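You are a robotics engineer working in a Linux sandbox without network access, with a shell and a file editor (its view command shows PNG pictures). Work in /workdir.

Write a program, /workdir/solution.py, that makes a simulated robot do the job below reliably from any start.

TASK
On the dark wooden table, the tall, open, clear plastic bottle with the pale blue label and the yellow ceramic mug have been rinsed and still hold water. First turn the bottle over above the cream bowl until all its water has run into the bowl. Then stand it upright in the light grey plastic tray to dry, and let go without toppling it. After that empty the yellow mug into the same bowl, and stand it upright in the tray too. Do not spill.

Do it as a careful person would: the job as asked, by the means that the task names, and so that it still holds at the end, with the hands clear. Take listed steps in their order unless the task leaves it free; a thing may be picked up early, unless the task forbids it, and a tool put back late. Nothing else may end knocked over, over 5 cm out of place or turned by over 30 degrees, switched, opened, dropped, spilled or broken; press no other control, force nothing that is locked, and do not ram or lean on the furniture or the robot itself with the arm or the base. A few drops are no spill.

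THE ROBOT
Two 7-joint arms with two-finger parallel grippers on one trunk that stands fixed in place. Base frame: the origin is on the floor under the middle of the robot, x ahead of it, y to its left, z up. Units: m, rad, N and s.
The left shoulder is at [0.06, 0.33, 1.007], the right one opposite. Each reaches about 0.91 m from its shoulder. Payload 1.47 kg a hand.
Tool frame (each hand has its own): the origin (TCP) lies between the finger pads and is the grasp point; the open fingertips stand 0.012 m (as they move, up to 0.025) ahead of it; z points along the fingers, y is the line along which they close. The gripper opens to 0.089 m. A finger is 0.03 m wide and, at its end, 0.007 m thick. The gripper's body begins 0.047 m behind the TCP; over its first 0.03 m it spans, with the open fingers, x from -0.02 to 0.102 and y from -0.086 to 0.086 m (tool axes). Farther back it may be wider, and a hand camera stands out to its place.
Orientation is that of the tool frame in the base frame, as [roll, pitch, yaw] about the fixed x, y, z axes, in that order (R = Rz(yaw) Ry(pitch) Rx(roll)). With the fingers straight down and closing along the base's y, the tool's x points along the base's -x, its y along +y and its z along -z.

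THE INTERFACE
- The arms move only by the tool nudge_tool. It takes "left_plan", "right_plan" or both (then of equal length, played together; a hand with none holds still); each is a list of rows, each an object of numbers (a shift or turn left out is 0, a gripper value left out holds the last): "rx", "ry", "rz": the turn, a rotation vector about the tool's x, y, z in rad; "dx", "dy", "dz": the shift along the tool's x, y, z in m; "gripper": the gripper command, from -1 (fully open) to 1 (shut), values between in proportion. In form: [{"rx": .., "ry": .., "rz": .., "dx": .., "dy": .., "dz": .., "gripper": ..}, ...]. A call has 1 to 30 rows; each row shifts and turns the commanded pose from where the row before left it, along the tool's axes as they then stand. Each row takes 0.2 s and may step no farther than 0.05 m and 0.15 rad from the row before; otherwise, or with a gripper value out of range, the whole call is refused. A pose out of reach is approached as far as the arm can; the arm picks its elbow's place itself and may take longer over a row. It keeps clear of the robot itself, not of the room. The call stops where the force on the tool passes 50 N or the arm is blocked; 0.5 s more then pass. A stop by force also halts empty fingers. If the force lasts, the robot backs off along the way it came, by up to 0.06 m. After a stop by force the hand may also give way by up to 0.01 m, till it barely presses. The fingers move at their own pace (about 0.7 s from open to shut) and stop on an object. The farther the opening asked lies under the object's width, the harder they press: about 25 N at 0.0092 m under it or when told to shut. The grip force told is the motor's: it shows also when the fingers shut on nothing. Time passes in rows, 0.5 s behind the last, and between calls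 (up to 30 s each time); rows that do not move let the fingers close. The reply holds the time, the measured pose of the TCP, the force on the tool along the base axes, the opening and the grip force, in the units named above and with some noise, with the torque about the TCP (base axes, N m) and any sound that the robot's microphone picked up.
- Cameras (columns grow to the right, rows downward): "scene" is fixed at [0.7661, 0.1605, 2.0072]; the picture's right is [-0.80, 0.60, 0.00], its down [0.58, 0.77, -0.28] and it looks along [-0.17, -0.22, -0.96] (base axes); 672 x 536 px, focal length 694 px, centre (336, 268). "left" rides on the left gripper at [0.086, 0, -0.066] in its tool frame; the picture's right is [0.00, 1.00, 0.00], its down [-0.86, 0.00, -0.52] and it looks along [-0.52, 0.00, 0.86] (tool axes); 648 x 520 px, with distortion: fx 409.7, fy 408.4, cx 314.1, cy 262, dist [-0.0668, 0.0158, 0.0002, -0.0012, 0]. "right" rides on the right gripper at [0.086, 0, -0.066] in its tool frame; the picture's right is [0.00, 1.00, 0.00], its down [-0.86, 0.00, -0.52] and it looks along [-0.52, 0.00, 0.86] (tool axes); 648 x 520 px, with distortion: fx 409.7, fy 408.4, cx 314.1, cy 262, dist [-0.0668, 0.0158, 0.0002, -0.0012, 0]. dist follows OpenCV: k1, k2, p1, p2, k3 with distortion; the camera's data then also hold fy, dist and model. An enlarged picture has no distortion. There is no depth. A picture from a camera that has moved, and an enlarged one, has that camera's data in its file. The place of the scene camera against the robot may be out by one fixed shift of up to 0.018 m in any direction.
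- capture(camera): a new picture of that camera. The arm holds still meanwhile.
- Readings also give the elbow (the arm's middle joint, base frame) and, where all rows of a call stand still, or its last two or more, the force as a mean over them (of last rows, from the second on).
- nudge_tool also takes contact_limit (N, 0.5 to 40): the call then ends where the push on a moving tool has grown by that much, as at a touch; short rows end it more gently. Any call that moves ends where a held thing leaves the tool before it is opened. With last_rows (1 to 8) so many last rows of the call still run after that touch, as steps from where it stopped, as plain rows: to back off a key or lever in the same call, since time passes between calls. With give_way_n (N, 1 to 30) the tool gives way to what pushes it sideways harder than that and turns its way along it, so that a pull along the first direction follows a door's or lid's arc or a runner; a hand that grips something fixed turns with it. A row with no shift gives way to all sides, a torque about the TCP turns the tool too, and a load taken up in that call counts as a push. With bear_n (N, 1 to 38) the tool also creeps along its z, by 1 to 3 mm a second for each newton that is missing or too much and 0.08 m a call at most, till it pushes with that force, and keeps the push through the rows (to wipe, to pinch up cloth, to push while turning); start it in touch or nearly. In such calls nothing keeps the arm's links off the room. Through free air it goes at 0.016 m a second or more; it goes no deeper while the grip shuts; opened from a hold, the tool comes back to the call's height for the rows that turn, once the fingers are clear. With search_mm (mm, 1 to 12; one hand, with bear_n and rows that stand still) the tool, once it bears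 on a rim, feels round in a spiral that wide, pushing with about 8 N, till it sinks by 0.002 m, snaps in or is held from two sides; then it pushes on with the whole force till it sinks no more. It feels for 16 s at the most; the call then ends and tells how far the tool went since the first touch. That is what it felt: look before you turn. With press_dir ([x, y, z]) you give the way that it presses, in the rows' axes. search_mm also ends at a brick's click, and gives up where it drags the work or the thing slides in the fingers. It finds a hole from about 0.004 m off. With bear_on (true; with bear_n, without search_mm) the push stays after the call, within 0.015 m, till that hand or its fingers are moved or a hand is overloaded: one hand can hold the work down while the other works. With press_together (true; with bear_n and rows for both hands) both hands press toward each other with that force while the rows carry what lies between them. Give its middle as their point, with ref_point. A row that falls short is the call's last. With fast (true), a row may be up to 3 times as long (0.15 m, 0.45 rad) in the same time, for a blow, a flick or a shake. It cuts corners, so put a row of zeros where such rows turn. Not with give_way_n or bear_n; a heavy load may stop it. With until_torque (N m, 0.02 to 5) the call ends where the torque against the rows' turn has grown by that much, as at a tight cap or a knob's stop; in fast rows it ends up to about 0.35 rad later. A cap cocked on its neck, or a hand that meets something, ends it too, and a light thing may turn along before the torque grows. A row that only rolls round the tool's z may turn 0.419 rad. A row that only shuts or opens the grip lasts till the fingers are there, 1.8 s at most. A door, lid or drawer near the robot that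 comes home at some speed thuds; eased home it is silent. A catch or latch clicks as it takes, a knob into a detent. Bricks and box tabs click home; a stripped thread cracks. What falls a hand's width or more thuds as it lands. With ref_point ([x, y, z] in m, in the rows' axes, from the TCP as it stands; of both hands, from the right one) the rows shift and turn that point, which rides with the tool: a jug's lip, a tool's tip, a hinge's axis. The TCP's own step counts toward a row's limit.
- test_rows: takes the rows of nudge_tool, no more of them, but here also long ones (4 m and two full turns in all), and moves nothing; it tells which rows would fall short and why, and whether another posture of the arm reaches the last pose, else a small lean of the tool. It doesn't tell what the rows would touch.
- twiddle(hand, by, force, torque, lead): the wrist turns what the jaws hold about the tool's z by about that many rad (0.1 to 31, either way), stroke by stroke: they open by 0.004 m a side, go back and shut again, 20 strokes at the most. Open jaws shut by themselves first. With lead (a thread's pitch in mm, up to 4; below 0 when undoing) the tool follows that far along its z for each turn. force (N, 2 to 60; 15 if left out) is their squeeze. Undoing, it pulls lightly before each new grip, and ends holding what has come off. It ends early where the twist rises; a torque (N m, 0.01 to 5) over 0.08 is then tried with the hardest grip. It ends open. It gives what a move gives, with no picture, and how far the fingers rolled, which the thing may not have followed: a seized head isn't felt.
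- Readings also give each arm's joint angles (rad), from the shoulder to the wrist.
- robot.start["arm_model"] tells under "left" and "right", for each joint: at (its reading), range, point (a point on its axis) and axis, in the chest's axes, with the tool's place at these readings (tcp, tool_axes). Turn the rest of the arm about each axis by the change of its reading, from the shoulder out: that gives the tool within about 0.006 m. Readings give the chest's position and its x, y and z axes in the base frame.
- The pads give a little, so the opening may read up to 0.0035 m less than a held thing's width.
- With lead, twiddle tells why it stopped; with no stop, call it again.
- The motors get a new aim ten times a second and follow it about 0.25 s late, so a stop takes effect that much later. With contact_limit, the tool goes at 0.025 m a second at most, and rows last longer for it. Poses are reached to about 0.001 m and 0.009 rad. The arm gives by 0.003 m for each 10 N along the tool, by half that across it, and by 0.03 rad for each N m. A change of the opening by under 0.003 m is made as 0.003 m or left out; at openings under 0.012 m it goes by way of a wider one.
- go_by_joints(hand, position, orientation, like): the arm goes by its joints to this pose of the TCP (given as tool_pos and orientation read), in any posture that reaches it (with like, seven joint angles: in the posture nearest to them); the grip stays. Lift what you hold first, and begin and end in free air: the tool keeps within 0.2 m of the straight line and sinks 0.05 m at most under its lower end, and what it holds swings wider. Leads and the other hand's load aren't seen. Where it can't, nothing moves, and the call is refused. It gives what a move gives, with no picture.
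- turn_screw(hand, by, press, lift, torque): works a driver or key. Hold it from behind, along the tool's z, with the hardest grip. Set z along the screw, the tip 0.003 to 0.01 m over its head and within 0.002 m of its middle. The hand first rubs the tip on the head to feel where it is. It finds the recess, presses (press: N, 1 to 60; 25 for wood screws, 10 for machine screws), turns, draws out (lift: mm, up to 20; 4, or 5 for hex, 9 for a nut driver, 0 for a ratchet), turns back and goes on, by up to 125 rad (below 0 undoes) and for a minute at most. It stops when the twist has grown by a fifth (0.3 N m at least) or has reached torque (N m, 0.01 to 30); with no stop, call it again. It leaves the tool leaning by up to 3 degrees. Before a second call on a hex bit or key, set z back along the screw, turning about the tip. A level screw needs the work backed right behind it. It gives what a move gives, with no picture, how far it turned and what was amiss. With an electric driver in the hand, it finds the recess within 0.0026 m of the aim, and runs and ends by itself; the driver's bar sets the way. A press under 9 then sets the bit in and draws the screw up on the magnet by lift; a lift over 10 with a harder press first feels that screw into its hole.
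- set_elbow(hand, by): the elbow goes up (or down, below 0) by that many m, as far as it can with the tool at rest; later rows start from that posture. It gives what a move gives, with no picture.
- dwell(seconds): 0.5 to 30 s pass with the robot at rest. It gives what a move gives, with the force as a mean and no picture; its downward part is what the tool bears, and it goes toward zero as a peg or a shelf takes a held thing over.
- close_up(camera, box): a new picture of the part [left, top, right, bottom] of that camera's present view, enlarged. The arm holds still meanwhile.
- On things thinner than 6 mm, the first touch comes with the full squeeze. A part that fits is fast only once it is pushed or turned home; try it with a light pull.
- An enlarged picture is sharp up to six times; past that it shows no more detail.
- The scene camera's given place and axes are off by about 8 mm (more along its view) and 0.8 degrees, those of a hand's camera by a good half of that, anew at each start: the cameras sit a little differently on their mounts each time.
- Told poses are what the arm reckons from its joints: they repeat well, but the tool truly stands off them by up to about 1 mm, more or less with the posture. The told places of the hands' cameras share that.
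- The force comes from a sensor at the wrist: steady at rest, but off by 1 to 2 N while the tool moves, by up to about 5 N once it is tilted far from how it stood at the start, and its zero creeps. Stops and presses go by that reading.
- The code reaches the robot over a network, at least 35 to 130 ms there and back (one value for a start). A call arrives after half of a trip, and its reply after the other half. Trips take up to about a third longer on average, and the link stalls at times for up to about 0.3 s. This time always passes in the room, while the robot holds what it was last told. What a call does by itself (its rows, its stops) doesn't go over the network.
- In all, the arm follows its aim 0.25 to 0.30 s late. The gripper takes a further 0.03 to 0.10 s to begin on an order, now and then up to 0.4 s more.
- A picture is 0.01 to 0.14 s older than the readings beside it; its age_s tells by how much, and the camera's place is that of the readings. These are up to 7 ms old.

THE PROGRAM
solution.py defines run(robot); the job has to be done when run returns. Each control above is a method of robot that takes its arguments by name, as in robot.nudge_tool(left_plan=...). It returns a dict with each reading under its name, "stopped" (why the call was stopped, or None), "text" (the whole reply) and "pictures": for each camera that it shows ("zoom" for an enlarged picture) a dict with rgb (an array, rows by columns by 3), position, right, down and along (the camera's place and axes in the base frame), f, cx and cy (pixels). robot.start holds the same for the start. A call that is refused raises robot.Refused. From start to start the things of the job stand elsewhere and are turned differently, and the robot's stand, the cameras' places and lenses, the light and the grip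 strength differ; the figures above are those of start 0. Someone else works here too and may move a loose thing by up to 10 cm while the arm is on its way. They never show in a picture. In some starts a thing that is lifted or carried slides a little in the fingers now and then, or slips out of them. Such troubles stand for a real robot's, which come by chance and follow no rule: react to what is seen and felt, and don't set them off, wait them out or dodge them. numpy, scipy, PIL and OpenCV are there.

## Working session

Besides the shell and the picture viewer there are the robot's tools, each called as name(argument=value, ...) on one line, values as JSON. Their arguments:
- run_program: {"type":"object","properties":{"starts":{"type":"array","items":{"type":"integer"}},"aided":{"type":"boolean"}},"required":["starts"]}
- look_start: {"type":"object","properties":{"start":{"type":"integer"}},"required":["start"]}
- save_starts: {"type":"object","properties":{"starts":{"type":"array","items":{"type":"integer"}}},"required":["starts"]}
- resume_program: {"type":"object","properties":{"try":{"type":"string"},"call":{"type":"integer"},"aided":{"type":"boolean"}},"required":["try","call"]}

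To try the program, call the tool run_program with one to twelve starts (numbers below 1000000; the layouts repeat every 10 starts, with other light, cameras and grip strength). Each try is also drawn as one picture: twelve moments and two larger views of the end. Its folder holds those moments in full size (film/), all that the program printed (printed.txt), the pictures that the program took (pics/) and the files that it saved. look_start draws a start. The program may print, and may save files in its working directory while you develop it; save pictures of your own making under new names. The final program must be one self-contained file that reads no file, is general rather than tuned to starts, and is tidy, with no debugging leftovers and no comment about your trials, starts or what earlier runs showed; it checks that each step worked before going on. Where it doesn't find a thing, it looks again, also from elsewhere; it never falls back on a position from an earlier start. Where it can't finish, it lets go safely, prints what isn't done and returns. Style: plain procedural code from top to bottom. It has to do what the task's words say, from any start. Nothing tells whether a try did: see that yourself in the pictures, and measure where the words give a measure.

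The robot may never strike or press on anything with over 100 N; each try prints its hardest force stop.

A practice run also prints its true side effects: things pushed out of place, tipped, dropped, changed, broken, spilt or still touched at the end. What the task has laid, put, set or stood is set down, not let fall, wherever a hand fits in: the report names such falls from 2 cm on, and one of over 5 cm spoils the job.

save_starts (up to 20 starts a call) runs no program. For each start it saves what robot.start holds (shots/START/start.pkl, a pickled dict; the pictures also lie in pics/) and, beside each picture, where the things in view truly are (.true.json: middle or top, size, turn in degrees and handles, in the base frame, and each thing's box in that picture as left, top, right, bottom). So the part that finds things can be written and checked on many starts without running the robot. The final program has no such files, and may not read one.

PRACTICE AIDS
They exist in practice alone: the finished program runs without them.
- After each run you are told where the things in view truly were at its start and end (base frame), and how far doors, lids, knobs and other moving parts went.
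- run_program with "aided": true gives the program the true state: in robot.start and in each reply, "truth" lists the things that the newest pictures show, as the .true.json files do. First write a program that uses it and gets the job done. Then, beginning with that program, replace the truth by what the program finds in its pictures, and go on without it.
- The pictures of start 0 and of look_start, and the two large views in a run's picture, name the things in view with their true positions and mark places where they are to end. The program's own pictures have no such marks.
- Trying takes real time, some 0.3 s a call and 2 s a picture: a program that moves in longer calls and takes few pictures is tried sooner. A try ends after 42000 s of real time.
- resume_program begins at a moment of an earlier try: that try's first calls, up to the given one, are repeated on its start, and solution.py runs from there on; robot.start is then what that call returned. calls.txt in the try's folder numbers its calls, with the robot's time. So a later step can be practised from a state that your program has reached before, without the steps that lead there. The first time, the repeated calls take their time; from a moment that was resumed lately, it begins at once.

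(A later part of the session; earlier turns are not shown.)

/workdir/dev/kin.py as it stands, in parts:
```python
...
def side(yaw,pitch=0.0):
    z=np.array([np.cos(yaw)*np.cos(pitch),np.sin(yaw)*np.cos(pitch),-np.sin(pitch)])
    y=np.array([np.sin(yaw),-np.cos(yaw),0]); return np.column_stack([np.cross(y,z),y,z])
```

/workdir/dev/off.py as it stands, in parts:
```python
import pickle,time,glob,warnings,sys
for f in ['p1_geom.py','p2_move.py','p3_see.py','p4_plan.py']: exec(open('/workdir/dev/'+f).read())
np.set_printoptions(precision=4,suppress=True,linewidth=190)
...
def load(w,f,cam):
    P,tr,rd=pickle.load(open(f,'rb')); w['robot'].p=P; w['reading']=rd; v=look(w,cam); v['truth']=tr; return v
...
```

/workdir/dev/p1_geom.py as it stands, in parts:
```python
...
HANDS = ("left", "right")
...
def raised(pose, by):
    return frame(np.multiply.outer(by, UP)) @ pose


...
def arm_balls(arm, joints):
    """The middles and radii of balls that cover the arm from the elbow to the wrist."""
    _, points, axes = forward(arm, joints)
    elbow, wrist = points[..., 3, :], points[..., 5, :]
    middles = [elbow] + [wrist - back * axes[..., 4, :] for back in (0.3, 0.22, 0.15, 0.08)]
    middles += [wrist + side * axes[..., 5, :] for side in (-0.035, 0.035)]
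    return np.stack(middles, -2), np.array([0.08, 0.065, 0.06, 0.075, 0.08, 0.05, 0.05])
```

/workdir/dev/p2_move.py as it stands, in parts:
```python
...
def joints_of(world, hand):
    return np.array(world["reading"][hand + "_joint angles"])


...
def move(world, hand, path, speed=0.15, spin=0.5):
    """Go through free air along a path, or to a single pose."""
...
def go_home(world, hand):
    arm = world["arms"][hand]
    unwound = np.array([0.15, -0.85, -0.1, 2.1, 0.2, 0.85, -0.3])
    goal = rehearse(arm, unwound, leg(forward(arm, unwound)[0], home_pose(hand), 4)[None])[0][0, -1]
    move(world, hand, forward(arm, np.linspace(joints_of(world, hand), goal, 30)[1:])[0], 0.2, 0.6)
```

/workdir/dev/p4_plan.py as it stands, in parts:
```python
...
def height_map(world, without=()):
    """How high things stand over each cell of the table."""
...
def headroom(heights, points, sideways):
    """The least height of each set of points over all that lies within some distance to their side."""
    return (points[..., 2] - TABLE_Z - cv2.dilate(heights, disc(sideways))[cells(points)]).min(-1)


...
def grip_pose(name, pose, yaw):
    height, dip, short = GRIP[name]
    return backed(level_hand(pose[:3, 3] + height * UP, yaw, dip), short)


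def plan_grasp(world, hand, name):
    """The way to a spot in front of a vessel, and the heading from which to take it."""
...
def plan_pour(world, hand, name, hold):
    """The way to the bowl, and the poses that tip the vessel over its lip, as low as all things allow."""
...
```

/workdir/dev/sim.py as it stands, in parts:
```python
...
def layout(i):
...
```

```bash
cd /workdir/dev && cat > t11.py <<'EOF'
exec(open('sim.py').read())
for i in map(int,sys.argv[1:]):
    w=layout(i)
    for h in HANDS: go_home(w,h)
    print(i,joints_of(w,'left'),w['arms']['left']['range'].T)
    try: plan_grasp(w,'left','bottle')
    except Trouble: pass
    d=w['debug']
    for k,u in enumerate(d['usable']):
        print(f"{np.degrees(YAWS[u]):5.0f} room {d['room'][u]:.3f} arm {d['arm_room'][k]:.3f} miss {d['miss'][k]:.4f} spare {d['spare'][k]:.2f} step {d['steps'][k].max():.2f}",d['tracks'][k,21].round(1))
EOF
python t11.py 1 8 9
```

```text
1 [ 0.4819 -0.9132 -0.221   2.1305 -0.1656  0.8365 -0.0207] [[-3.0543 -2.0246 -3.0543 -0.0524 -3.0543 -1.6581 -3.0543]
 [ 3.0543  2.0595  3.0543  3.1591  3.0543  3.1067  3.0543]]
 -120 room 0.030 arm -0.247 miss 0.1820 spare -0.04 step 0.77 [ 2.7 -1.5 -1.5  0.5 -0.   2.  -1.5]
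 -112 room 0.018 arm -0.255 miss 0.1449 spare -0.11 step 0.50 [ 2.7 -1.5 -1.6  0.4 -0.   1.9 -1.5]
  -38 room 0.018 arm -0.105 miss 0.0000 spare 0.72 step 0.16 [ 2.  -1.2 -1.6  2.2 -0.2 -0.4 -1.1]
  -30 room 0.018 arm -0.153 miss 0.0000 spare 0.65 step 0.17 [ 2.1 -1.  -1.8  2.2 -0.2 -0.6 -0.9]
  -22 room 0.018 arm -0.236 miss 0.0000 spare 0.62 step 0.18 [ 2.2 -0.8 -1.9  2.2 -0.2 -0.8 -0.7]
  -15 room 0.012 arm -0.549 miss 0.0000 spare 0.56 step 0.12 [ 0.7  0.6 -0.8  2.1 -0.3 -1.   0.5]
   -7 room 0.012 arm -0.308 miss 0.0000 spare 0.60 step 0.25 [-0.4  0.5  0.7  2.2  0.2 -1.  -0.4]
    0 room 0.018 arm -0.449 miss 0.0000 spare 0.60 step 0.36 [-1.9 -0.9  1.8  2.2 -0.  -0.8  0.9]
    7 room 0.012 arm -0.310 miss 0.0000 spare 0.63 step 0.30 [-1.8 -1.2  1.6  2.2 -0.2 -0.7  1.4]
   15 room 0.012 arm -0.224 miss 0.0000 spare 0.66 step 0.26 [-1.7 -1.4  1.5  2.1 -0.4 -0.5  1.7]
   22 room 0.018 arm -0.191 miss 0.0000 spare 0.69 step 0.23 [-1.7 -1.3  1.4  2.1 -0.8 -0.2  2. ]
   30 room 0.018 arm -0.182 miss 0.0000 spare 0.87 step 0.23 [-1.7 -1.1  1.6  2.  -1.   0.1  2.2]
   38 room 0.018 arm -0.216 miss 0.0000 spare 0.95 step 0.29 [-1.7 -0.9  1.7  1.9 -1.   0.4  2.1]
   45 room 0.012 arm -0.225 miss 0.0000 spare 0.88 step 0.36 [-1.7 -0.9  1.8  1.8 -0.9  0.6  2. ]
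   53 room 0.012 arm -0.088 miss 0.0001 spare 0.62 step 0.42 [-1.8 -0.9  1.9  1.6 -0.8  0.8  1.9]
   60 room 0.012 arm -0.234 miss 0.0005 spare 0.19 step 0.51 [-1.9 -1.   2.   1.5 -0.7  1.   1.8]
   75 room 0.006 arm -0.053 miss 0.0642 spare -0.79 step 0.90 [-2.7 -1.5  1.7 -0.2 -0.1  1.9  1.5]
   82 room 0.012 arm -0.180 miss 0.0970 spare -0.15 step 0.72 [-2.4 -1.5  1.6  0.4  0.   1.8  1.5]
   90 room 0.012 arm -0.182 miss 0.1358 spare -0.30 step 0.97 [-2.5 -1.5  1.6  0.3 -0.   2.   1.5]
   98 room 0.012 arm -0.180 miss 0.1721 spare -0.02 step 0.91 [-2.3 -1.5  1.6  0.5 -0.   1.9  1.5]
  105 room 0.012 arm -0.171 miss 0.2059 spare -0.28 step 0.83 [-2.5 -1.5  1.6  0.3 -0.   2.1  1.5]
8 [ 0.4819 -0.9132 -0.221   2.1305 -0.1656  0.8365 -0.0207] [[-3.0543 -2.0246 -3.0543 -0.0524 -3.0543 -1.6581 -3.0543]
 [ 3.0543  2.0595  3.0543  3.1591  3.0543  3.1067  3.0543]]
   -7 room 0.006 arm -0.481 miss 0.0000 spare 0.49 step 0.21 [ 0.7  0.5 -0.9  2.3 -0.4 -1.1  0.6]
    0 room 0.018 arm -0.444 miss 0.0000 spare 0.45 step 0.14 [-0.2  0.3  0.2  2.4 -0.  -1.  -0.1]
    7 room 0.018 arm -0.511 miss 0.0000 spare 0.44 step 0.28 [-2.1 -0.6  2.   2.4  0.  -0.9  0.6]
   15 room 0.018 arm -0.332 miss 0.0000 spare 0.45 step 0.28 [-1.9 -1.1  1.6  2.4 -0.1 -0.8  1.1]
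   22 room 0.012 arm -0.262 miss 0.0000 spare 0.51 step 0.25 [-1.8 -1.3  1.5  2.3 -0.3 -0.6  1.5]
   30 room 0.012 arm -0.208 miss 0.0000 spare 0.63 step 0.22 [-1.7 -1.4  1.4  2.3 -0.6 -0.4  1.9]
   38 room 0.012 arm -0.223 miss 0.0000 spare 0.76 step 0.21 [-1.7 -1.3  1.4  2.2 -0.9 -0.1  2.1]
   45 room 0.012 arm -0.261 miss 0.0000 spare 0.89 step 0.21 [-1.7 -1.   1.5  2.1 -1.1  0.3  2.2]
   53 room 0.012 arm -0.226 miss 0.0000 spare 0.95 step 0.28 [-1.7 -0.9  1.7  2.  -1.   0.6  2.1]
   60 room 0.012 arm -0.058 miss 0.0000 spare 0.93 step 0.36 [-1.8 -0.9  1.8  1.9 -0.9  0.8  2. ]
   68 room 0.012 arm -0.059 miss 0.0001 spare 0.68 step 0.43 [-1.9 -0.9  1.9  1.8 -0.8  0.9  1.9]
   75 room 0.012 arm -0.052 miss 0.0003 spare 0.31 step 0.50 [-2.  -0.9  1.9  1.6 -0.7  1.1  1.9]
   82 room 0.012 arm -0.210 miss 0.0258 spare -0.06 step 0.59 [-2.  -1.1  1.9  1.4 -0.5  1.3  1.8]
   90 room 0.012 arm -0.139 miss 0.0587 spare -0.97 step 0.69 [-3.  -1.5  1.8 -0.4 -0.1  2.1  1.5]
   98 room 0.012 arm -0.175 miss 0.0962 spare -0.15 step 0.74 [-2.3 -1.4  1.6  0.9 -0.1  1.7  1.5]
  105 room 0.012 arm -0.153 miss 0.1251 spare 0.05 step 0.82 [-2.5 -1.5  1.6  0.6  0.   1.9  1.5]
  112 room 0.018 arm -0.154 miss 0.1519 spare 0.07 step 0.88 [-2.5 -1.5  1.5  0.6  0.   2.   1.5]
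9 [ 0.4819 -0.9132 -0.221   2.1305 -0.1656  0.8365 -0.0207] [[-3.0543 -2.0246 -3.0543 -0.0524 -3.0543 -1.6581 -3.0543]
 [ 3.0543  2.0595  3.0543  3.1591  3.0543  3.1067  3.0543]]
 -120 room 0.030 arm -0.239 miss 0.2281 spare 0.00 step 0.50 [ 2.6 -1.5 -1.5  0.6 -0.   1.9 -1.4]
 -112 room 0.030 arm -0.246 miss 0.1928 spare -0.33 step 1.00 [ 2.8 -1.5 -1.5  0.2 -0.   2.  -1.5]
 -105 room 0.018 arm -0.252 miss 0.1608 spare -0.22 step 0.53 [ 2.8 -1.5 -1.6  0.3 -0.   1.8 -1.5]
  -45 room 0.012 arm -0.211 miss 0.0000 spare 0.70 step 0.20 [ 2.2 -1.3 -1.6  1.8 -0.  -0.  -1.3]
  -38 room 0.018 arm -0.123 miss 0.0000 spare 0.76 step 0.21 [ 2.2 -1.3 -1.7  1.9 -0.1 -0.2 -1.2]
  -30 room 0.018 arm -0.120 miss 0.0000 spare 0.78 step 0.23 [ 2.3 -1.1 -1.8  1.9 -0.1 -0.5 -1. ]
  -22 room 0.018 arm -0.191 miss 0.0000 spare 0.65 step 0.29 [ 2.4 -1.  -2.   1.9 -0.1 -0.6 -0.8]
  -15 room 0.018 arm -0.256 miss 0.0000 spare 0.46 step 0.42 [ 2.6 -0.8 -2.2  1.9  0.  -0.8 -0.6]
   -7 room 0.018 arm -0.266 miss 0.0019 spare 0.65 step 0.66 [-0.4  0.8  0.8  1.9  0.2 -0.9 -0.7]
    0 room 0.012 arm -0.368 miss 0.0018 spare 0.82 step 0.57 [-2.1 -1.1  1.8  1.9 -0.2 -0.7  1.2]
    7 room 0.012 arm -0.228 miss 0.0000 spare 0.64 step 0.42 [-2.  -1.4  1.5  1.9 -0.4 -0.6  1.7]
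   15 room 0.018 arm -0.174 miss 0.0016 spare 0.11 step 0.44 [-2.  -0.8  1.9  1.6 -2.1  0.2  2.9]
   22 room 0.012 arm -0.218 miss 0.0006 spare 0.55 step 0.53 [-2.  -0.8  2.   1.6 -1.7  0.3  2.5]
   30 room 0.012 arm -0.221 miss 0.0009 spare 0.81 step 0.50 [-2.  -0.9  2.   1.6 -1.3  0.4  2.2]
   38 room 0.012 arm -0.223 miss 0.0133 spare 0.79 step 0.63 [-2.  -0.9  2.   1.6 -1.1  0.5  2. ]
   45 room 0.012 arm -0.043 miss 0.0082 spare 0.53 step 0.74 [-2.  -1.   2.   1.5 -0.9  0.7  1.9]
   53 room 0.012 arm -0.225 miss 0.0273 spare -0.01 step 0.74 [-2.1 -1.1  2.   1.3 -0.7  0.9  1.8]
   60 room 0.006 arm -0.143 miss 0.0383 spare -0.83 step 0.79 [ 0.7  1.5  1.2 -0.3 -2.7  1.5  1.4]
   75 room 0.006 arm -0.045 miss 0.1090 spare -0.27 step 0.63 [ 0.4  1.5  1.5  0.3 -3.   2.   1.5]
   82 room 0.012 arm -0.051 miss 0.1328 spare -0.40 step 0.98 [ 0.5  1.5  1.7  0.2 -3.1  2.   1.5]
   90 room 0.012 arm -0.052 miss 0.1735 spare -0.12 step 0.73 [ 0.4  1.5  1.6  0.4 -3.1  2.2  1.5]
   98 room 0.012 arm -0.032 miss 0.2133 spare -0.02 step 0.76 [ 0.3  1.4  1.4  0.6 -3.   2.5  1.5]
  105 room 0.006 arm -0.040 miss 0.2418 spare -0.34 step 0.98 [ 0.5  1.4  1.4  0.2 -3.1  2.4  1.4]
```

```bash
cd /workdir/dev && cat > t11.py <<'EOF'
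exec(open('sim.py').read())
for i in map(int,sys.argv[1:]):
    w=layout(i)
    for h in HANDS: go_home(w,h)
    try: plan_grasp(w,'left','bottle')
    except Trouble: pass
    d=w['debug']; H=height_map(w)
    for k,u in enumerate(d['usable']):
        if abs(YAWS[u])>1: continue
        m,r=arm_balls(w['arms']['left'],d['tracks'][k]); g=np.array([headroom(H,m[:,j,None],r[j]+0.01)-r[j] for j in range(7)]); j,s=np.unravel_index(g.argmin(),g.shape)
        print(f"{np.degrees(YAWS[u]):5.0f} ball {j} step {s} at {m[s,j].round(2)} {g.min():.3f} | at grip elbow {m[21,0].round(2)} wrist {m[21,5:].mean(0).round(2)}",g[:,21].round(2))
EOF
python t11.py 1; python - <<'EOF'
import pickle
s=pickle.load(open('/workdir/shots/0/start.pkl','rb'))
for h in ('left','right'): print(s['arm_model'][h])
EOF
```

```text
  -38 ball 1 step 12 at [0.63 0.19 1.13] -0.105 | at grip elbow [0.23 0.56 1.11] wrist [0.48 0.32 1.04] [ 0.08 -0.09 -0.06 -0.06 -0.05  0.04 -0.03]
  -30 ball 1 step 21 at [0.61 0.06 0.9 ] -0.153 | at grip elbow [0.23 0.53 1.15] wrist [0.47 0.29 1.03] [ 0.12 -0.15 -0.11 -0.1  -0.07  0.02 -0.03]
  -22 ball 1 step 17 at [0.5  0.14 0.81] -0.236 | at grip elbow [0.24 0.48 1.19] wrist [0.46 0.27 1.01] [ 0.16 -0.22 -0.17 -0.14 -0.1   0.   -0.04]
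  -15 ball 1 step 18 at [0.55 0.4  0.76] -0.549 | at grip elbow [0.23 0.24 1.24] wrist [0.48 0.32 1.01] [ 0.21 -0.53 -0.46 -0.42 -0.12 -0.04  0.03]
   -7 ball 1 step 17 at [0.48 0.18 0.74] -0.308 | at grip elbow [0.24 0.36 1.24] wrist [0.46 0.22 1.01] [ 0.21 -0.29 -0.22 -0.18 -0.12 -0.02 -0.04]
    0 ball 1 step 17 at [0.54 0.45 0.86] -0.449 | at grip elbow [0.19 0.12 1.18] wrist [0.46 0.28 1.03] [ 0.15 -0.44 -0.39 -0.11 -0.08 -0.04  0.02]
    7 ball 1 step 21 at [0.67 0.47 0.99] -0.310 | at grip elbow [0.17 0.07 1.11] wrist [0.46 0.26 1.06] [ 0.08 -0.31 -0.29 -0.29 -0.02 -0.01  0.06]
   15 ball 1 step 21 at [0.68 0.43 1.08] -0.224 | at grip elbow [0.15 0.06 1.07] wrist [0.46 0.23 1.09] [ 0.04 -0.22 -0.22  0.02  0.02  0.02  0.09]
   22 ball 1 step 21 at [0.71 0.36 1.11] -0.191 | at grip elbow [0.14 0.05 1.08] wrist [0.47 0.19 1.11] [ 0.05 -0.19  0.07  0.05  0.05  0.04  0.11]
   30 ball 1 step 17 at [0.67 0.18 1.05] -0.182 | at grip elbow [0.13 0.07 1.14] wrist [0.47 0.15 1.12] [ 0.11 -0.16 -0.15 -0.15  0.04  0.05  0.11]
   38 ball 1 step 18 at [0.7  0.12 1.02] -0.216 | at grip elbow [0.14 0.1  1.17] wrist [0.48 0.12 1.11] [ 0.14 -0.21 -0.18 -0.18  0.02  0.05  0.11]
   45 ball 1 step 21 at [0.77 0.15 1.01] -0.225 | at grip elbow [0.15 0.1  1.18] wrist [0.49 0.1  1.11] [ 0.15 -0.23 -0.19 -0.01  0.01  0.04  0.1 ]
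   53 ball 1 step 24 at [0.8  0.07 1.16] -0.088 | at grip elbow [0.17 0.1  1.16] wrist [0.51 0.07 1.1 ] [ 0.13 -0.05 -0.02 -0.01  0.    0.03  0.1 ]
{'at': [1.54339, -0.4407, -0.65363, 1.47236, -0.29147, 2.01079, -2.33054], 'range': [[-3.05433, 3.05433], [-2.02458, 2.05949], [-3.05433, 3.05433], [-0.05236, 3.15905], [-3.05433, 3.05433], [-1.65806, 3.10669], [-3.05433, 3.05433]], 'point': [[0.06, 0.33, 0.0], [0.06, 0.33, 0.0], [0.0566, 0.4549, 0.265], [0.0895, 0.4181, 0.2828], [0.2973, 0.2317, 0.4959], [0.2973, 0.2317, 0.4959], [0.3497, 0.1767, 0.3989]], 'axis': [[0.0, 0.0, -1.0], [0.9996, 0.0274, 0.0], [0.0117, -0.4264, -0.9045], [0.7786, 0.5715, -0.2593], [-0.6233, 0.6558, -0.4259], [0.7246, 0.6891, 0.0007], [-0.0006, -0.0004, 1.0]], 'slides': [False, False, False, False, False, False, False], 'tcp': [0.3498, 0.1768, 0.2491], 'tool_axes': [[-1.0, -0.0006, -0.0006], [-0.0006, 1.0, 0.0004], [0.0006, 0.0004, -1.0]]}
{'at': [1.15785, -0.28641, -0.4564, 1.43484, -0.13614, 1.96088, -2.47523], 'range': [[-3.05433, 3.05433], [-2.02458, 2.05949], [-3.05433, 3.05433], [-0.05236, 3.15905], [-3.05433, 3.05433], [-1.65806, 3.10669], [-3.05433, 3.05433]], 'point': [[0.06, -0.33, 0.0], [0.06, -0.33, 0.0], [0.0268, -0.4058, 0.2811], [0.0661, -0.3737, 0.2944], [0.2985, -0.2044, 0.496], [0.2985, -0.2044, 0.496], [0.3585, -0.1575, 0.3991]], 'axis': [[0.0, 0.0, 1.0], [-0.9159, 0.4013, 0.0], [-0.1134, -0.2588, 0.9592], [-0.6525, 0.7475, 0.1245], [0.727, 0.571, 0.3814], [-0.6174, 0.7867, -0.0009], [0.0016, 0.0, -1.0]], 'slides': [False, False, False, False, False, False, False], 'tcp': [0.3587, -0.1575, 0.2493], 'tool_axes': [[-1.0, 0.001, -0.0016], [0.001, 1.0, 0.0], [0.0016, 0.0, -1.0]]}
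```

```bash
cd /workdir/dev && python - <<'EOF'
s=open('p1_geom.py').read()
s=s.replace('''    middles = [elbow] + [wrist - back * axes[..., 4, :] for back in (0.3, 0.22, 0.15, 0.08)]
''','''    forearm = axes[..., 4, :] * np.sign(((wrist - elbow) * axes[..., 4, :]).sum(-1, keepdims=True))
    middles = [elbow] + [wrist - back * forearm for back in (0.3, 0.22, 0.15, 0.08)]
''')
open('p1_geom.py','w').write(s)
EOF
(python t10.py 0 1 2 4 > /tmp/a.txt 2>&1 & python t10.py 5 6 7 8 9 > /tmp/b.txt 2>&1; wait); cat /tmp/a.txt /tmp/b.txt | grep -v "home low 1.3"
```

```text
0
  bottle left grasp yaw 30 n9 tot 1.1 room 0.012 arm 0.057 spare 0.84 step 0.26 q [-1.6 -0.7  1.6  1.8 -1.1  0.3  1.9]
  FAIL the left arm has no clear way
  mug right grasp yaw -45 n3 tot 0.5 room 0.030 arm 0.052 spare 0.87 step 0.18 q [-1.1 -1.   1.3  2.1 -0.2  0.7  1.3]
     pour yaw 0 side 60 lift [64 47 33 25 19 15 11  8  6  3  2] n22 tot 1.8 room 0.030 arm 0.116 spare 0.55 step 0.22 q [-2.3 -0.9  2.5  1.1 -0.9  1.2 -0.5]
     set yaw 15 spot [0.484 0.159] n43 tot 1.3 room 0.018 arm 0.051 spare 0.80 step 0.17 q [-0.3 -0.6  1.1  1.8 -0.4  0.6  1. ]
1
  bottle left grasp yaw 30 n7 tot 0.8 room 0.018 arm 0.054 spare 0.87 step 0.23 q [-1.6 -0.8  1.5  1.8 -1.   0.3  1.8]
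     pour yaw 0 side -90 lift [132  98  61  30   9   1   0   0   0   0   0] n10 tot 1.6 room 0.030 arm 0.071 spare 0.73 step 0.21 q [-1.7 -1.   1.9  1.4 -1.4  0.4 -0.4]
     set yaw 60 spot [0.54  0.222] n62 tot -20.2 room 0.012 arm 0.076 spare 0.83 step 0.11 q [-1.1 -0.7  1.4  1.5 -0.8  1.5  1.5]
  mug right grasp yaw -45 n3 tot 0.5 room 0.030 arm 0.052 spare 0.87 step 0.18 q [-1.1 -1.   1.3  2.1 -0.2  0.7  1.3]
     pour yaw 0 side 60 lift [64 47 33 25 19 15 11  8  6  3  2] n35 tot 1.7 room 0.030 arm 0.081 spare 0.77 step 0.14 q [-2.  -0.9  2.1  1.3 -0.7  1.2 -0.5]
     set yaw 15 spot [0.513 0.128] n23 tot 1.9 room 0.012 arm 0.052 spare 0.74 step 0.12 q [-0.2 -0.6  1.   1.9 -0.5  0.5  1. ]
2
  bottle left grasp yaw 38 n6 tot 0.8 room 0.018 arm 0.060 spare 0.80 step 0.25 q [-1.7 -0.7  1.6  1.9 -1.1  0.4  1.9]
     pour yaw 22 side -90 lift [126  92  55  26   7   1   0   0   0   0   0] n17 tot 1.5 room 0.030 arm 0.081 spare 1.01 step 0.19 q [-1.5 -0.7  2.   1.7 -1.3  0.9 -0.6]
     set yaw 68 spot [0.536 0.27 ] n61 tot -21.2 room 0.012 arm 0.079 spare 0.98 step 0.11 q [-1.2 -0.7  1.5  1.5 -0.8  1.5  1.5]
  mug right grasp yaw -45 n3 tot 0.6 room 0.030 arm 0.048 spare 0.77 step 0.20 q [-1.  -1.1  1.3  2.  -0.1  0.9  1.3]
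     pour yaw 38 side 45 lift [64 45 30 21 14  9  6  4  2  0  0] n37 tot 1.6 room 0.030 arm 0.121 spare 0.76 step 0.29 q [ 0.1  0.7  0.9  1.4 -1.6  1.8 -0.5]
     set yaw 75 spot [0.52  0.176] n18 tot 2.0 room 0.012 arm 0.016 spare 0.90 step 0.16 q [-0.7  1.1  2.   1.8 -0.9  0.6 -0. ]
     home low 1.014 [-1.7  1.2  2.8  2.  -1.1  1.3  0.6] maxv 1.0 t 2
4
  bottle left grasp yaw 22 n3 tot 1.0 room 0.018 arm 0.087 spare 0.48 step 0.46 q [-2.  -0.6  1.9  1.6 -1.4  0.3  2. ]
     pour yaw 0 side -90 lift [132  98  61  30   9   1   0   0   0   0   0] n13 tot 1.6 room 0.030 arm 0.072 spare 0.68 step 0.21 q [-1.8 -0.9  2.   1.3 -1.5  0.4 -0.4]
     set yaw 68 spot [0.543 0.274] n63 tot -21.4 room 0.012 arm 0.092 spare 0.79 step 0.11 q [-1.2 -0.4  1.8  1.5 -1.1  1.7  1.6]
     home low 1.281 [-1.   1.4  2.9  2.  -1.5  1.9  0.7] maxv 1.9 t 3
  mug right grasp yaw -45 n3 tot 0.5 room 0.030 arm 0.052 spare 0.87 step 0.18 q [-1.1 -1.   1.3  2.1 -0.2  0.7  1.3]
     pour yaw 0 side 60 lift [64 47 33 25 19 15 11  8  6  3  2] n33 tot 1.7 room 0.030 arm 0.114 spare 0.68 step 0.14 q [-2.  -0.9  2.2  1.2 -0.6  1.2 -0.5]
     set yaw 22 spot [0.534 0.176] n13 tot 1.8 room 0.012 arm 0.046 spare 0.84 step 0.12 q [-0.3 -0.4  1.1  1.8 -0.5  0.4  0.9]
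5
  FAIL the left arm has no clear way
  mug right grasp yaw -45 n4 tot 0.5 room 0.030 arm 0.056 spare 0.95 step 0.19 q [-1.3 -0.9  1.4  2.  -0.3  0.6  1.4]
     pour yaw -7 side 60 lift [66 48 34 25 19 15 11  8  6  3  2] n28 tot 1.8 room 0.030 arm 0.113 spare 0.54 step 0.16 q [-2.3 -0.9  2.3  1.1 -0.7  1.3 -0.5]
     set yaw 7 spot [0.549 0.18 ] n40 tot 1.8 room 0.012 arm 0.060 spare 0.99 step 0.13 q [-0.8 -0.5  1.5  1.5 -0.5  0.7  1.1]
6
  bottle left grasp yaw 15 n3 tot 0.9 room 0.018 arm 0.020 spare 0.63 step 0.39 q [-2.  -1.   1.5  1.8 -0.8 -0.4  1.7]
     pour yaw 7 side -90 lift [132  98  61  30   9   1   0   0   0   0   0] n10 tot 1.6 room 0.030 arm 0.096 spare 0.80 step 0.20 q [-1.7 -0.9  1.9  1.4 -1.3  0.5 -0.5]
     set yaw 60 spot [0.574 0.285] n70 tot -22.3 room 0.012 arm 0.073 spare 0.89 step 0.11 q [-1.1 -0.8  1.3  1.7 -0.7  1.2  1.4]
  mug right grasp yaw -45 n2 tot 0.6 room 0.030 arm 0.052 spare 0.82 step 0.23 q [-1.1 -1.   1.4  1.9 -0.2  0.9  1.3]
     pour yaw 7 side 60 lift [64 47 33 25 19 15 11  8  6  3  2] n32 tot 1.7 room 0.030 arm 0.116 spare 0.74 step 0.17 q [-2.  -0.8  2.2  1.3 -0.7  1.1 -0.5]
     set yaw 22 spot [0.486 0.247] n16 tot 1.3 room 0.018 arm 0.046 spare 1.00 step 0.13 q [-0.6 -0.5  1.4  1.7 -0.4  0.5  0.9]
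7
  bottle left grasp yaw 22 n5 tot 0.9 room 0.018 arm 0.039 spare 0.74 step 0.44 q [-0.3  0.7  1.   1.4 -2.1  1.1  1.8]
     pour yaw -7 side -90 lift [132  98  61  30   9   1   0   0   0   0   0] n8 tot 1.8 room 0.030 arm 0.037 spare 0.33 step 0.19 q [ 0.4  0.9  0.5  1.1 -2.3  0.8 -0.7]
     set yaw 45 spot [0.619 0.186] n58 tot -21.0 room 0.012 arm 0.095 spare 0.50 step 0.13 q [-0.2  0.2  1.2  1.6 -1.6  1.9  1.7]
     home low 1.235 [ 0.3 -0.9 -0.1  2.1  0.1  0.8 -0.2] maxv 1.6 t 3
  mug right grasp yaw -45 n4 tot 0.5 room 0.030 arm 0.056 spare 0.95 step 0.19 q [-1.3 -0.9  1.4  2.  -0.3  0.6  1.4]
     pour yaw 0 side 60 lift [66 48 34 25 19 15 11  8  6  3  2] n27 tot 1.8 room 0.030 arm 0.116 spare 0.60 step 0.16 q [-2.2 -0.9  2.4  1.2 -0.8  1.2 -0.5]
     set yaw 0 spot [0.567 0.103] n18 tot 1.8 room 0.012 arm 0.063 spare 0.99 step 0.13 q [-0.7 -0.6  1.3  1.7 -0.5  0.7  1.1]
8
  bottle left grasp yaw 45 n9 tot 1.1 room 0.012 arm 0.053 spare 0.89 step 0.21 q [-1.6 -0.8  1.4  2.  -1.   0.4  1.8]
     pour yaw 0 side -90 lift [132  98  63  33  12   2   5  11  19  21  23] n9 tot 1.9 room 0.030 arm 0.075 spare 0.73 step 0.25 q [-1.8 -1.   1.9  1.3 -1.4  0.3 -0.4]
     set yaw 53 spot [0.597 0.212] n68 tot -21.1 room 0.012 arm 0.076 spare 0.83 step 0.11 q [-1.1 -0.7  1.4  1.6 -0.8  1.3  1.5]
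  mug right grasp yaw -45 n2 tot 1.9 room 0.006 arm 0.056 spare 0.89 step 0.22 q [-1.3 -0.9  1.4  1.9 -0.3  0.7  1.4]
     pour yaw 7 side 60 lift [66 48 34 25 19 15 11  8  6  3  2] n30 tot 1.8 room 0.030 arm 0.119 spare 0.69 step 0.17 q [-2.1 -0.8  2.4  1.3 -0.9  1.2 -0.5]
     set yaw 0 spot [0.552 0.125] n21 tot 1.8 room 0.012 arm 0.062 spare 1.02 step 0.13 q [-0.7 -0.6  1.4  1.6 -0.5  0.8  1.1]
9
  bottle left grasp yaw 30 n4 tot 1.2 room 0.012 arm 0.058 spare 0.81 step 0.50 q [-2.  -0.6  2.   1.5 -1.2  0.5  1.9]
  FAIL the left arm has no clear way
  mug right grasp yaw -45 n3 tot 0.5 room 0.030 arm 0.056 spare 0.89 step 0.22 q [-1.3 -0.9  1.4  1.9 -0.3  0.7  1.4]
     pour yaw -15 side 75 lift [64 47 35 31 30 28 26 25 24 22 22] n17 tot 2.2 room 0.030 arm 0.094 spare 0.77 step 0.12 q [-2.2 -0.9  2.1  1.3 -0.9  0.9 -0.3]
     set yaw 15 spot [0.588 0.166] n27 tot 1.8 room 0.012 arm 0.048 spare 1.00 step 0.12 q [-0.7 -0.4  1.4  1.7 -0.5  0.5  1. ]
```

```bash
cd /workdir/dev && cat > t11.py <<'EOF'
exec(open('sim.py').read())
w=layout(5)
for h in HANDS: go_home(w,h)
try: plan_grasp(w,'left','bottle')
except Trouble: pass
d=w['debug']
for k,u in enumerate(d['usable']):
    if abs(YAWS[u])<1: print(f"{np.degrees(YAWS[u]):5.0f} room {d['room'][u]:.3f} arm {d['arm_room'][k]:.3f} miss {d['miss'][k]:.4f} spare {d['spare'][k]:.2f} step {d['steps'][k].max():.2f}",d['tracks'][k,21].round(1))
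for i in (0,9):
    w=layout(i); hand,name='left','bottle'
    for h in HANDS: go_home(w,h)
    way,yaw=plan_grasp(w,hand,name)
    move(w,hand,way); g=grip_pose(name,w['things'][name],yaw); move(w,hand,g); hold=np.linalg.inv(g)@w['things'][name]; w['held'][hand]=name
    w['robot'].op[hand]=0.06; move(w,hand,raised(g,0.12))
    try: plan_pour(w,hand,name,hold)
    except Trouble: pass
    d=w['debug']; yaw, side = (grid.ravel() for grid in np.meshgrid(YAWS, np.radians([-105, -90, -75, -60, -45, 45, 60, 75, 90, 105])))
    print(i)
    for k in np.argsort(d['miss'])[:14]:
        u=d['usable'][k]; print(f"{np.degrees(yaw[u]):5.0f} {np.degrees(side[u]):5.0f} cost {d['costs'][u]:.1f} room {d['room'][u]:.3f} arm {d['arm_room'][k]:.3f} miss {d['miss'][k]:.4f} spare {d['spare'][k]:.2f} step {d['steps'][k].max():.2f}",d['tracks'][k,11].round(1),d['tracks'][k,-1].round(1))
EOF
python t11.py
```

```text
  -30 room 0.006 arm -0.030 miss 0.0000 spare 0.70 step 0.26 [ 2.4 -1.1 -1.8  1.8 -0.1 -0.4 -1. ]
  -22 room 0.018 arm -0.037 miss 0.0000 spare 0.58 step 0.33 [ 2.5 -1.  -2.   1.8 -0.1 -0.6 -0.8]
  -15 room 0.018 arm -0.041 miss 0.0009 spare 0.39 step 0.59 [ 2.7 -0.8 -2.2  1.8  0.1 -0.7 -0.7]
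   -7 room 0.018 arm -0.040 miss 0.0100 spare 0.70 step 0.98 [-2.3 -0.8  2.2  1.8 -0.1 -0.8  0.7]
    0 room 0.018 arm -0.007 miss 0.0042 spare 0.80 step 0.60 [-2.1 -1.2  1.7  1.8 -0.3 -0.7  1.4]
    7 room 0.018 arm 0.112 miss 0.0001 spare 0.00 step 0.44 [-2.2 -0.7  2.2  1.6 -2.4  0.3  3.1]
   15 room 0.018 arm 0.094 miss 0.0077 spare 0.34 step 0.69 [-2.1 -0.7  2.1  1.6 -2.   0.3  2.7]
   22 room 0.018 arm 0.041 miss 0.0185 spare 0.72 step 0.52 [-0.4  0.7  1.   1.7 -2.3  1.2  2. ]
   30 room 0.018 arm 0.039 miss 0.0113 spare 0.81 step 0.57 [-0.3  0.8  1.   1.6 -2.2  1.3  2. ]
   38 room 0.018 arm 0.041 miss 0.0131 spare 0.65 step 0.52 [-0.2  0.8  0.9  1.5 -2.2  1.5  2. ]
   45 room 0.018 arm 0.032 miss 0.0127 spare 0.34 step 0.64 [-0.1  0.9  0.9  1.3 -2.2  1.6  1.9]
   53 room 0.012 arm 0.026 miss 0.0178 spare -0.08 step 0.59 [ 0.   1.1  1.   1.1 -2.3  1.8  1.8]
0
  -30    75 cost 2.2 room 0.030 arm -0.044 miss 0.0024 spare -1.01 step 0.56 [-2.5 -1.2  3.   0.4 -0.7  0.1  0.8] [-2.5 -1.4  4.1  0.1  0.3  0.3  1.5]
  -38    75 cost 3.3 room 0.030 arm 0.001 miss 0.0065 spare -1.47 step 0.73 [-2.6 -1.2  3.4  0.5 -0.9  0.   0.7] [-2.9 -1.3  4.5  0.7 -0.1  0.3  1.5]
    0   -90 cost 2.1 room 0.030 arm -0.113 miss 0.0105 spare -1.05 step 0.50 [-2.3 -1.3  2.4  0.3 -0.5  0.7  1.2] [-2.5 -1.4  2.1 -0.  -0.5  0.7 -1.2]
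  -22    75 cost 2.1 room 0.030 arm -0.032 miss 0.0215 spare -0.96 step 0.49 [-2.4 -1.2  2.7  0.3 -0.5  0.3  0.9] [-2.6 -1.3  4.   0.4  0.3  0.1  1.6]
  -15    60 cost 1.1 room 0.030 arm 0.015 miss 0.0239 spare -0.91 step 0.50 [-2.3 -1.2  2.5  0.3 -0.5  0.4  1.1] [-2.6 -1.3  4.   0.2  0.4  0.6  1.5]
  -45    75 cost 3.4 room 0.030 arm -0.006 miss 0.0283 spare -1.59 step 0.98 [-2.8 -1.   3.6  0.7 -1.1 -0.1  0.7] [-2.8 -1.4  4.6  0.5 -0.1  0.5  1.5]
  -15   -75 cost 1.1 room 0.030 arm 0.009 miss 0.0345 spare -0.04 step 0.27 [-2.3 -1.   2.5  0.7 -0.7  0.2  1.3] [-2.2 -1.2  2.5  0.5 -1.   0.9 -1.1]
  -15    75 cost 1.9 room 0.030 arm -0.035 miss 0.0391 spare -0.64 step 0.35 [-2.3 -1.3  2.4  0.3 -0.3  0.4  1.1] [-2.5 -1.3  3.7  0.3  0.1 -0.   2.1]
  -22    60 cost 2.3 room 0.030 arm 0.017 miss 0.0393 spare -1.10 step 0.36 [-2.3 -1.1  2.7  0.5 -0.7  0.2  1.1] [-2.8 -1.2  4.2  0.5  0.3  0.7  1.4]
   -7    60 cost 0.9 room 0.030 arm 0.011 miss 0.0395 spare -1.06 step 0.43 [-2.2 -1.2  2.3  0.4 -0.4  0.5  1.2] [-2.7 -1.3  4.1  0.4  0.2  0.4  1.6]
  -30    60 cost 2.5 room 0.030 arm 0.011 miss 0.0604 spare -1.22 step 0.40 [-2.4 -1.   2.9  0.6 -0.8  0.   1.1] [-2.8 -1.3  4.3  0.5  0.2  0.8  1.4]
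   -7   -75 cost 1.6 room 0.030 arm 0.002 miss 0.0624 spare -0.08 step 0.31 [-2.2 -1.1  2.4  0.7 -0.7  0.3  1.3] [-2.2 -1.2  2.4  0.5 -0.8  1.  -1.1]
   -7    75 cost 1.5 room 0.030 arm -0.046 miss 0.0764 spare -0.28 step 0.50 [-2.3 -1.3  2.3  0.3 -0.4  0.6  1.2] [-2.4 -1.4  2.9  0.3  0.2 -0.   2.7]
    0    60 cost 0.6 room 0.030 arm 0.007 miss 0.0785 spare -0.93 step 0.34 [-2.1 -1.2  2.1  0.6 -0.4  0.6  1.3] [-2.7 -1.2  4.   0.6  0.3  0.2  1.7]
9
   -7   -90 cost 2.9 room 0.030 arm -0.012 miss 0.0381 spare -0.62 step 0.48 [-2.4 -1.3  2.1  0.2 -0.   0.5  1. ] [-2.3 -1.4  1.7  0.5 -0.2  0.3 -1.2]
  -30    75 cost 2.8 room 0.030 arm 0.036 miss 0.0722 spare -1.06 step 0.40 [-2.4 -1.1  2.7  0.5 -0.3  0.1  0.8] [-2.6 -1.3  4.1  0.5  0.3  0.1  1.4]
  -22   -75 cost 1.4 room 0.030 arm -0.034 miss 0.0769 spare -0.58 step 0.49 [-2.5 -1.3  2.8  0.2 -0.4  0.3  0.8] [-2.3 -1.3  2.1  0.3 -0.3  0.7 -1.2]
  -38    75 cost 3.4 room 0.030 arm 0.008 miss 0.0778 spare -1.13 step 0.65 [-2.5 -1.3  3.2  0.3 -0.3  0.1  0.3] [-2.6 -1.3  4.2  0.3  0.2  0.4  1.4]
  -15    75 cost 1.8 room 0.030 arm -0.033 miss 0.0831 spare -0.45 step 0.47 [-2.4 -1.3  2.3  0.2 -0.1  0.4  1. ] [-2.4 -1.4  3.5  0.2  0.   0.   2.2]
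  -15   -75 cost 1.8 room 0.030 arm -0.028 miss 0.0837 spare -0.64 step 0.50 [-2.5 -1.3  2.6  0.2 -0.4  0.4  1. ] [-2.2 -1.3  1.9  0.4 -0.2  0.8 -1.2]
  -22    75 cost 2.0 room 0.030 arm 0.022 miss 0.0848 spare -0.84 step 0.42 [-2.3 -1.2  2.5  0.5 -0.3  0.2  1. ] [-2.5 -1.3  3.9  0.5  0.2  0.   1.6]
  -22    60 cost 2.5 room 0.030 arm 0.035 miss 0.0860 spare -1.15 step 0.42 [-2.3 -1.2  2.4  0.4 -0.2  0.2  0.9] [-2.7 -1.3  4.2  0.4  0.1  0.6  1.5]
   -7    60 cost 0.7 room 0.030 arm 0.034 miss 0.1023 spare -0.76 step 0.37 [-2.2 -1.2  2.3  0.5 -0.5  0.5  1.2] [-2.6 -1.2  3.8  0.5  0.3  0.4  1.6]
  -15    60 cost 2.2 room 0.030 arm 0.020 miss 0.1050 spare -0.80 step 0.47 [-2.4 -1.2  2.5  0.3 -0.4  0.4  1.1] [-2.6 -1.3  3.9  0.3  0.3  0.6  1.5]
   -7   -75 cost 1.9 room 0.030 arm -0.017 miss 0.1122 spare -0.60 step 0.30 [-2.3 -1.1  2.3  0.6 -0.5  0.4  1.2] [-2.3 -1.4  1.9  0.2 -0.2  1.1 -1.1]
  -30    60 cost 2.6 room 0.030 arm 0.010 miss 0.1260 spare -0.96 step 0.52 [-2.5 -1.3  2.9  0.2 -0.4  0.2  0.7] [-2.7 -1.3  4.   0.2  0.3  0.9  1.3]
   -7    45 cost 1.7 room 0.030 arm 0.017 miss 0.1261 spare -1.10 step 0.50 [-2.3 -1.3  2.2  0.2 -0.2  0.6  1.1] [-2.7 -1.3  4.2  0.2  0.1  1.   1.5]
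    0    60 cost 0.6 room 0.030 arm 0.047 miss 0.1323 spare -0.74 step 0.29 [-2.1 -1.2  2.1  0.6 -0.3  0.6  1.3] [-2.6 -1.2  3.8  0.6  0.2  0.2  1.7]
```

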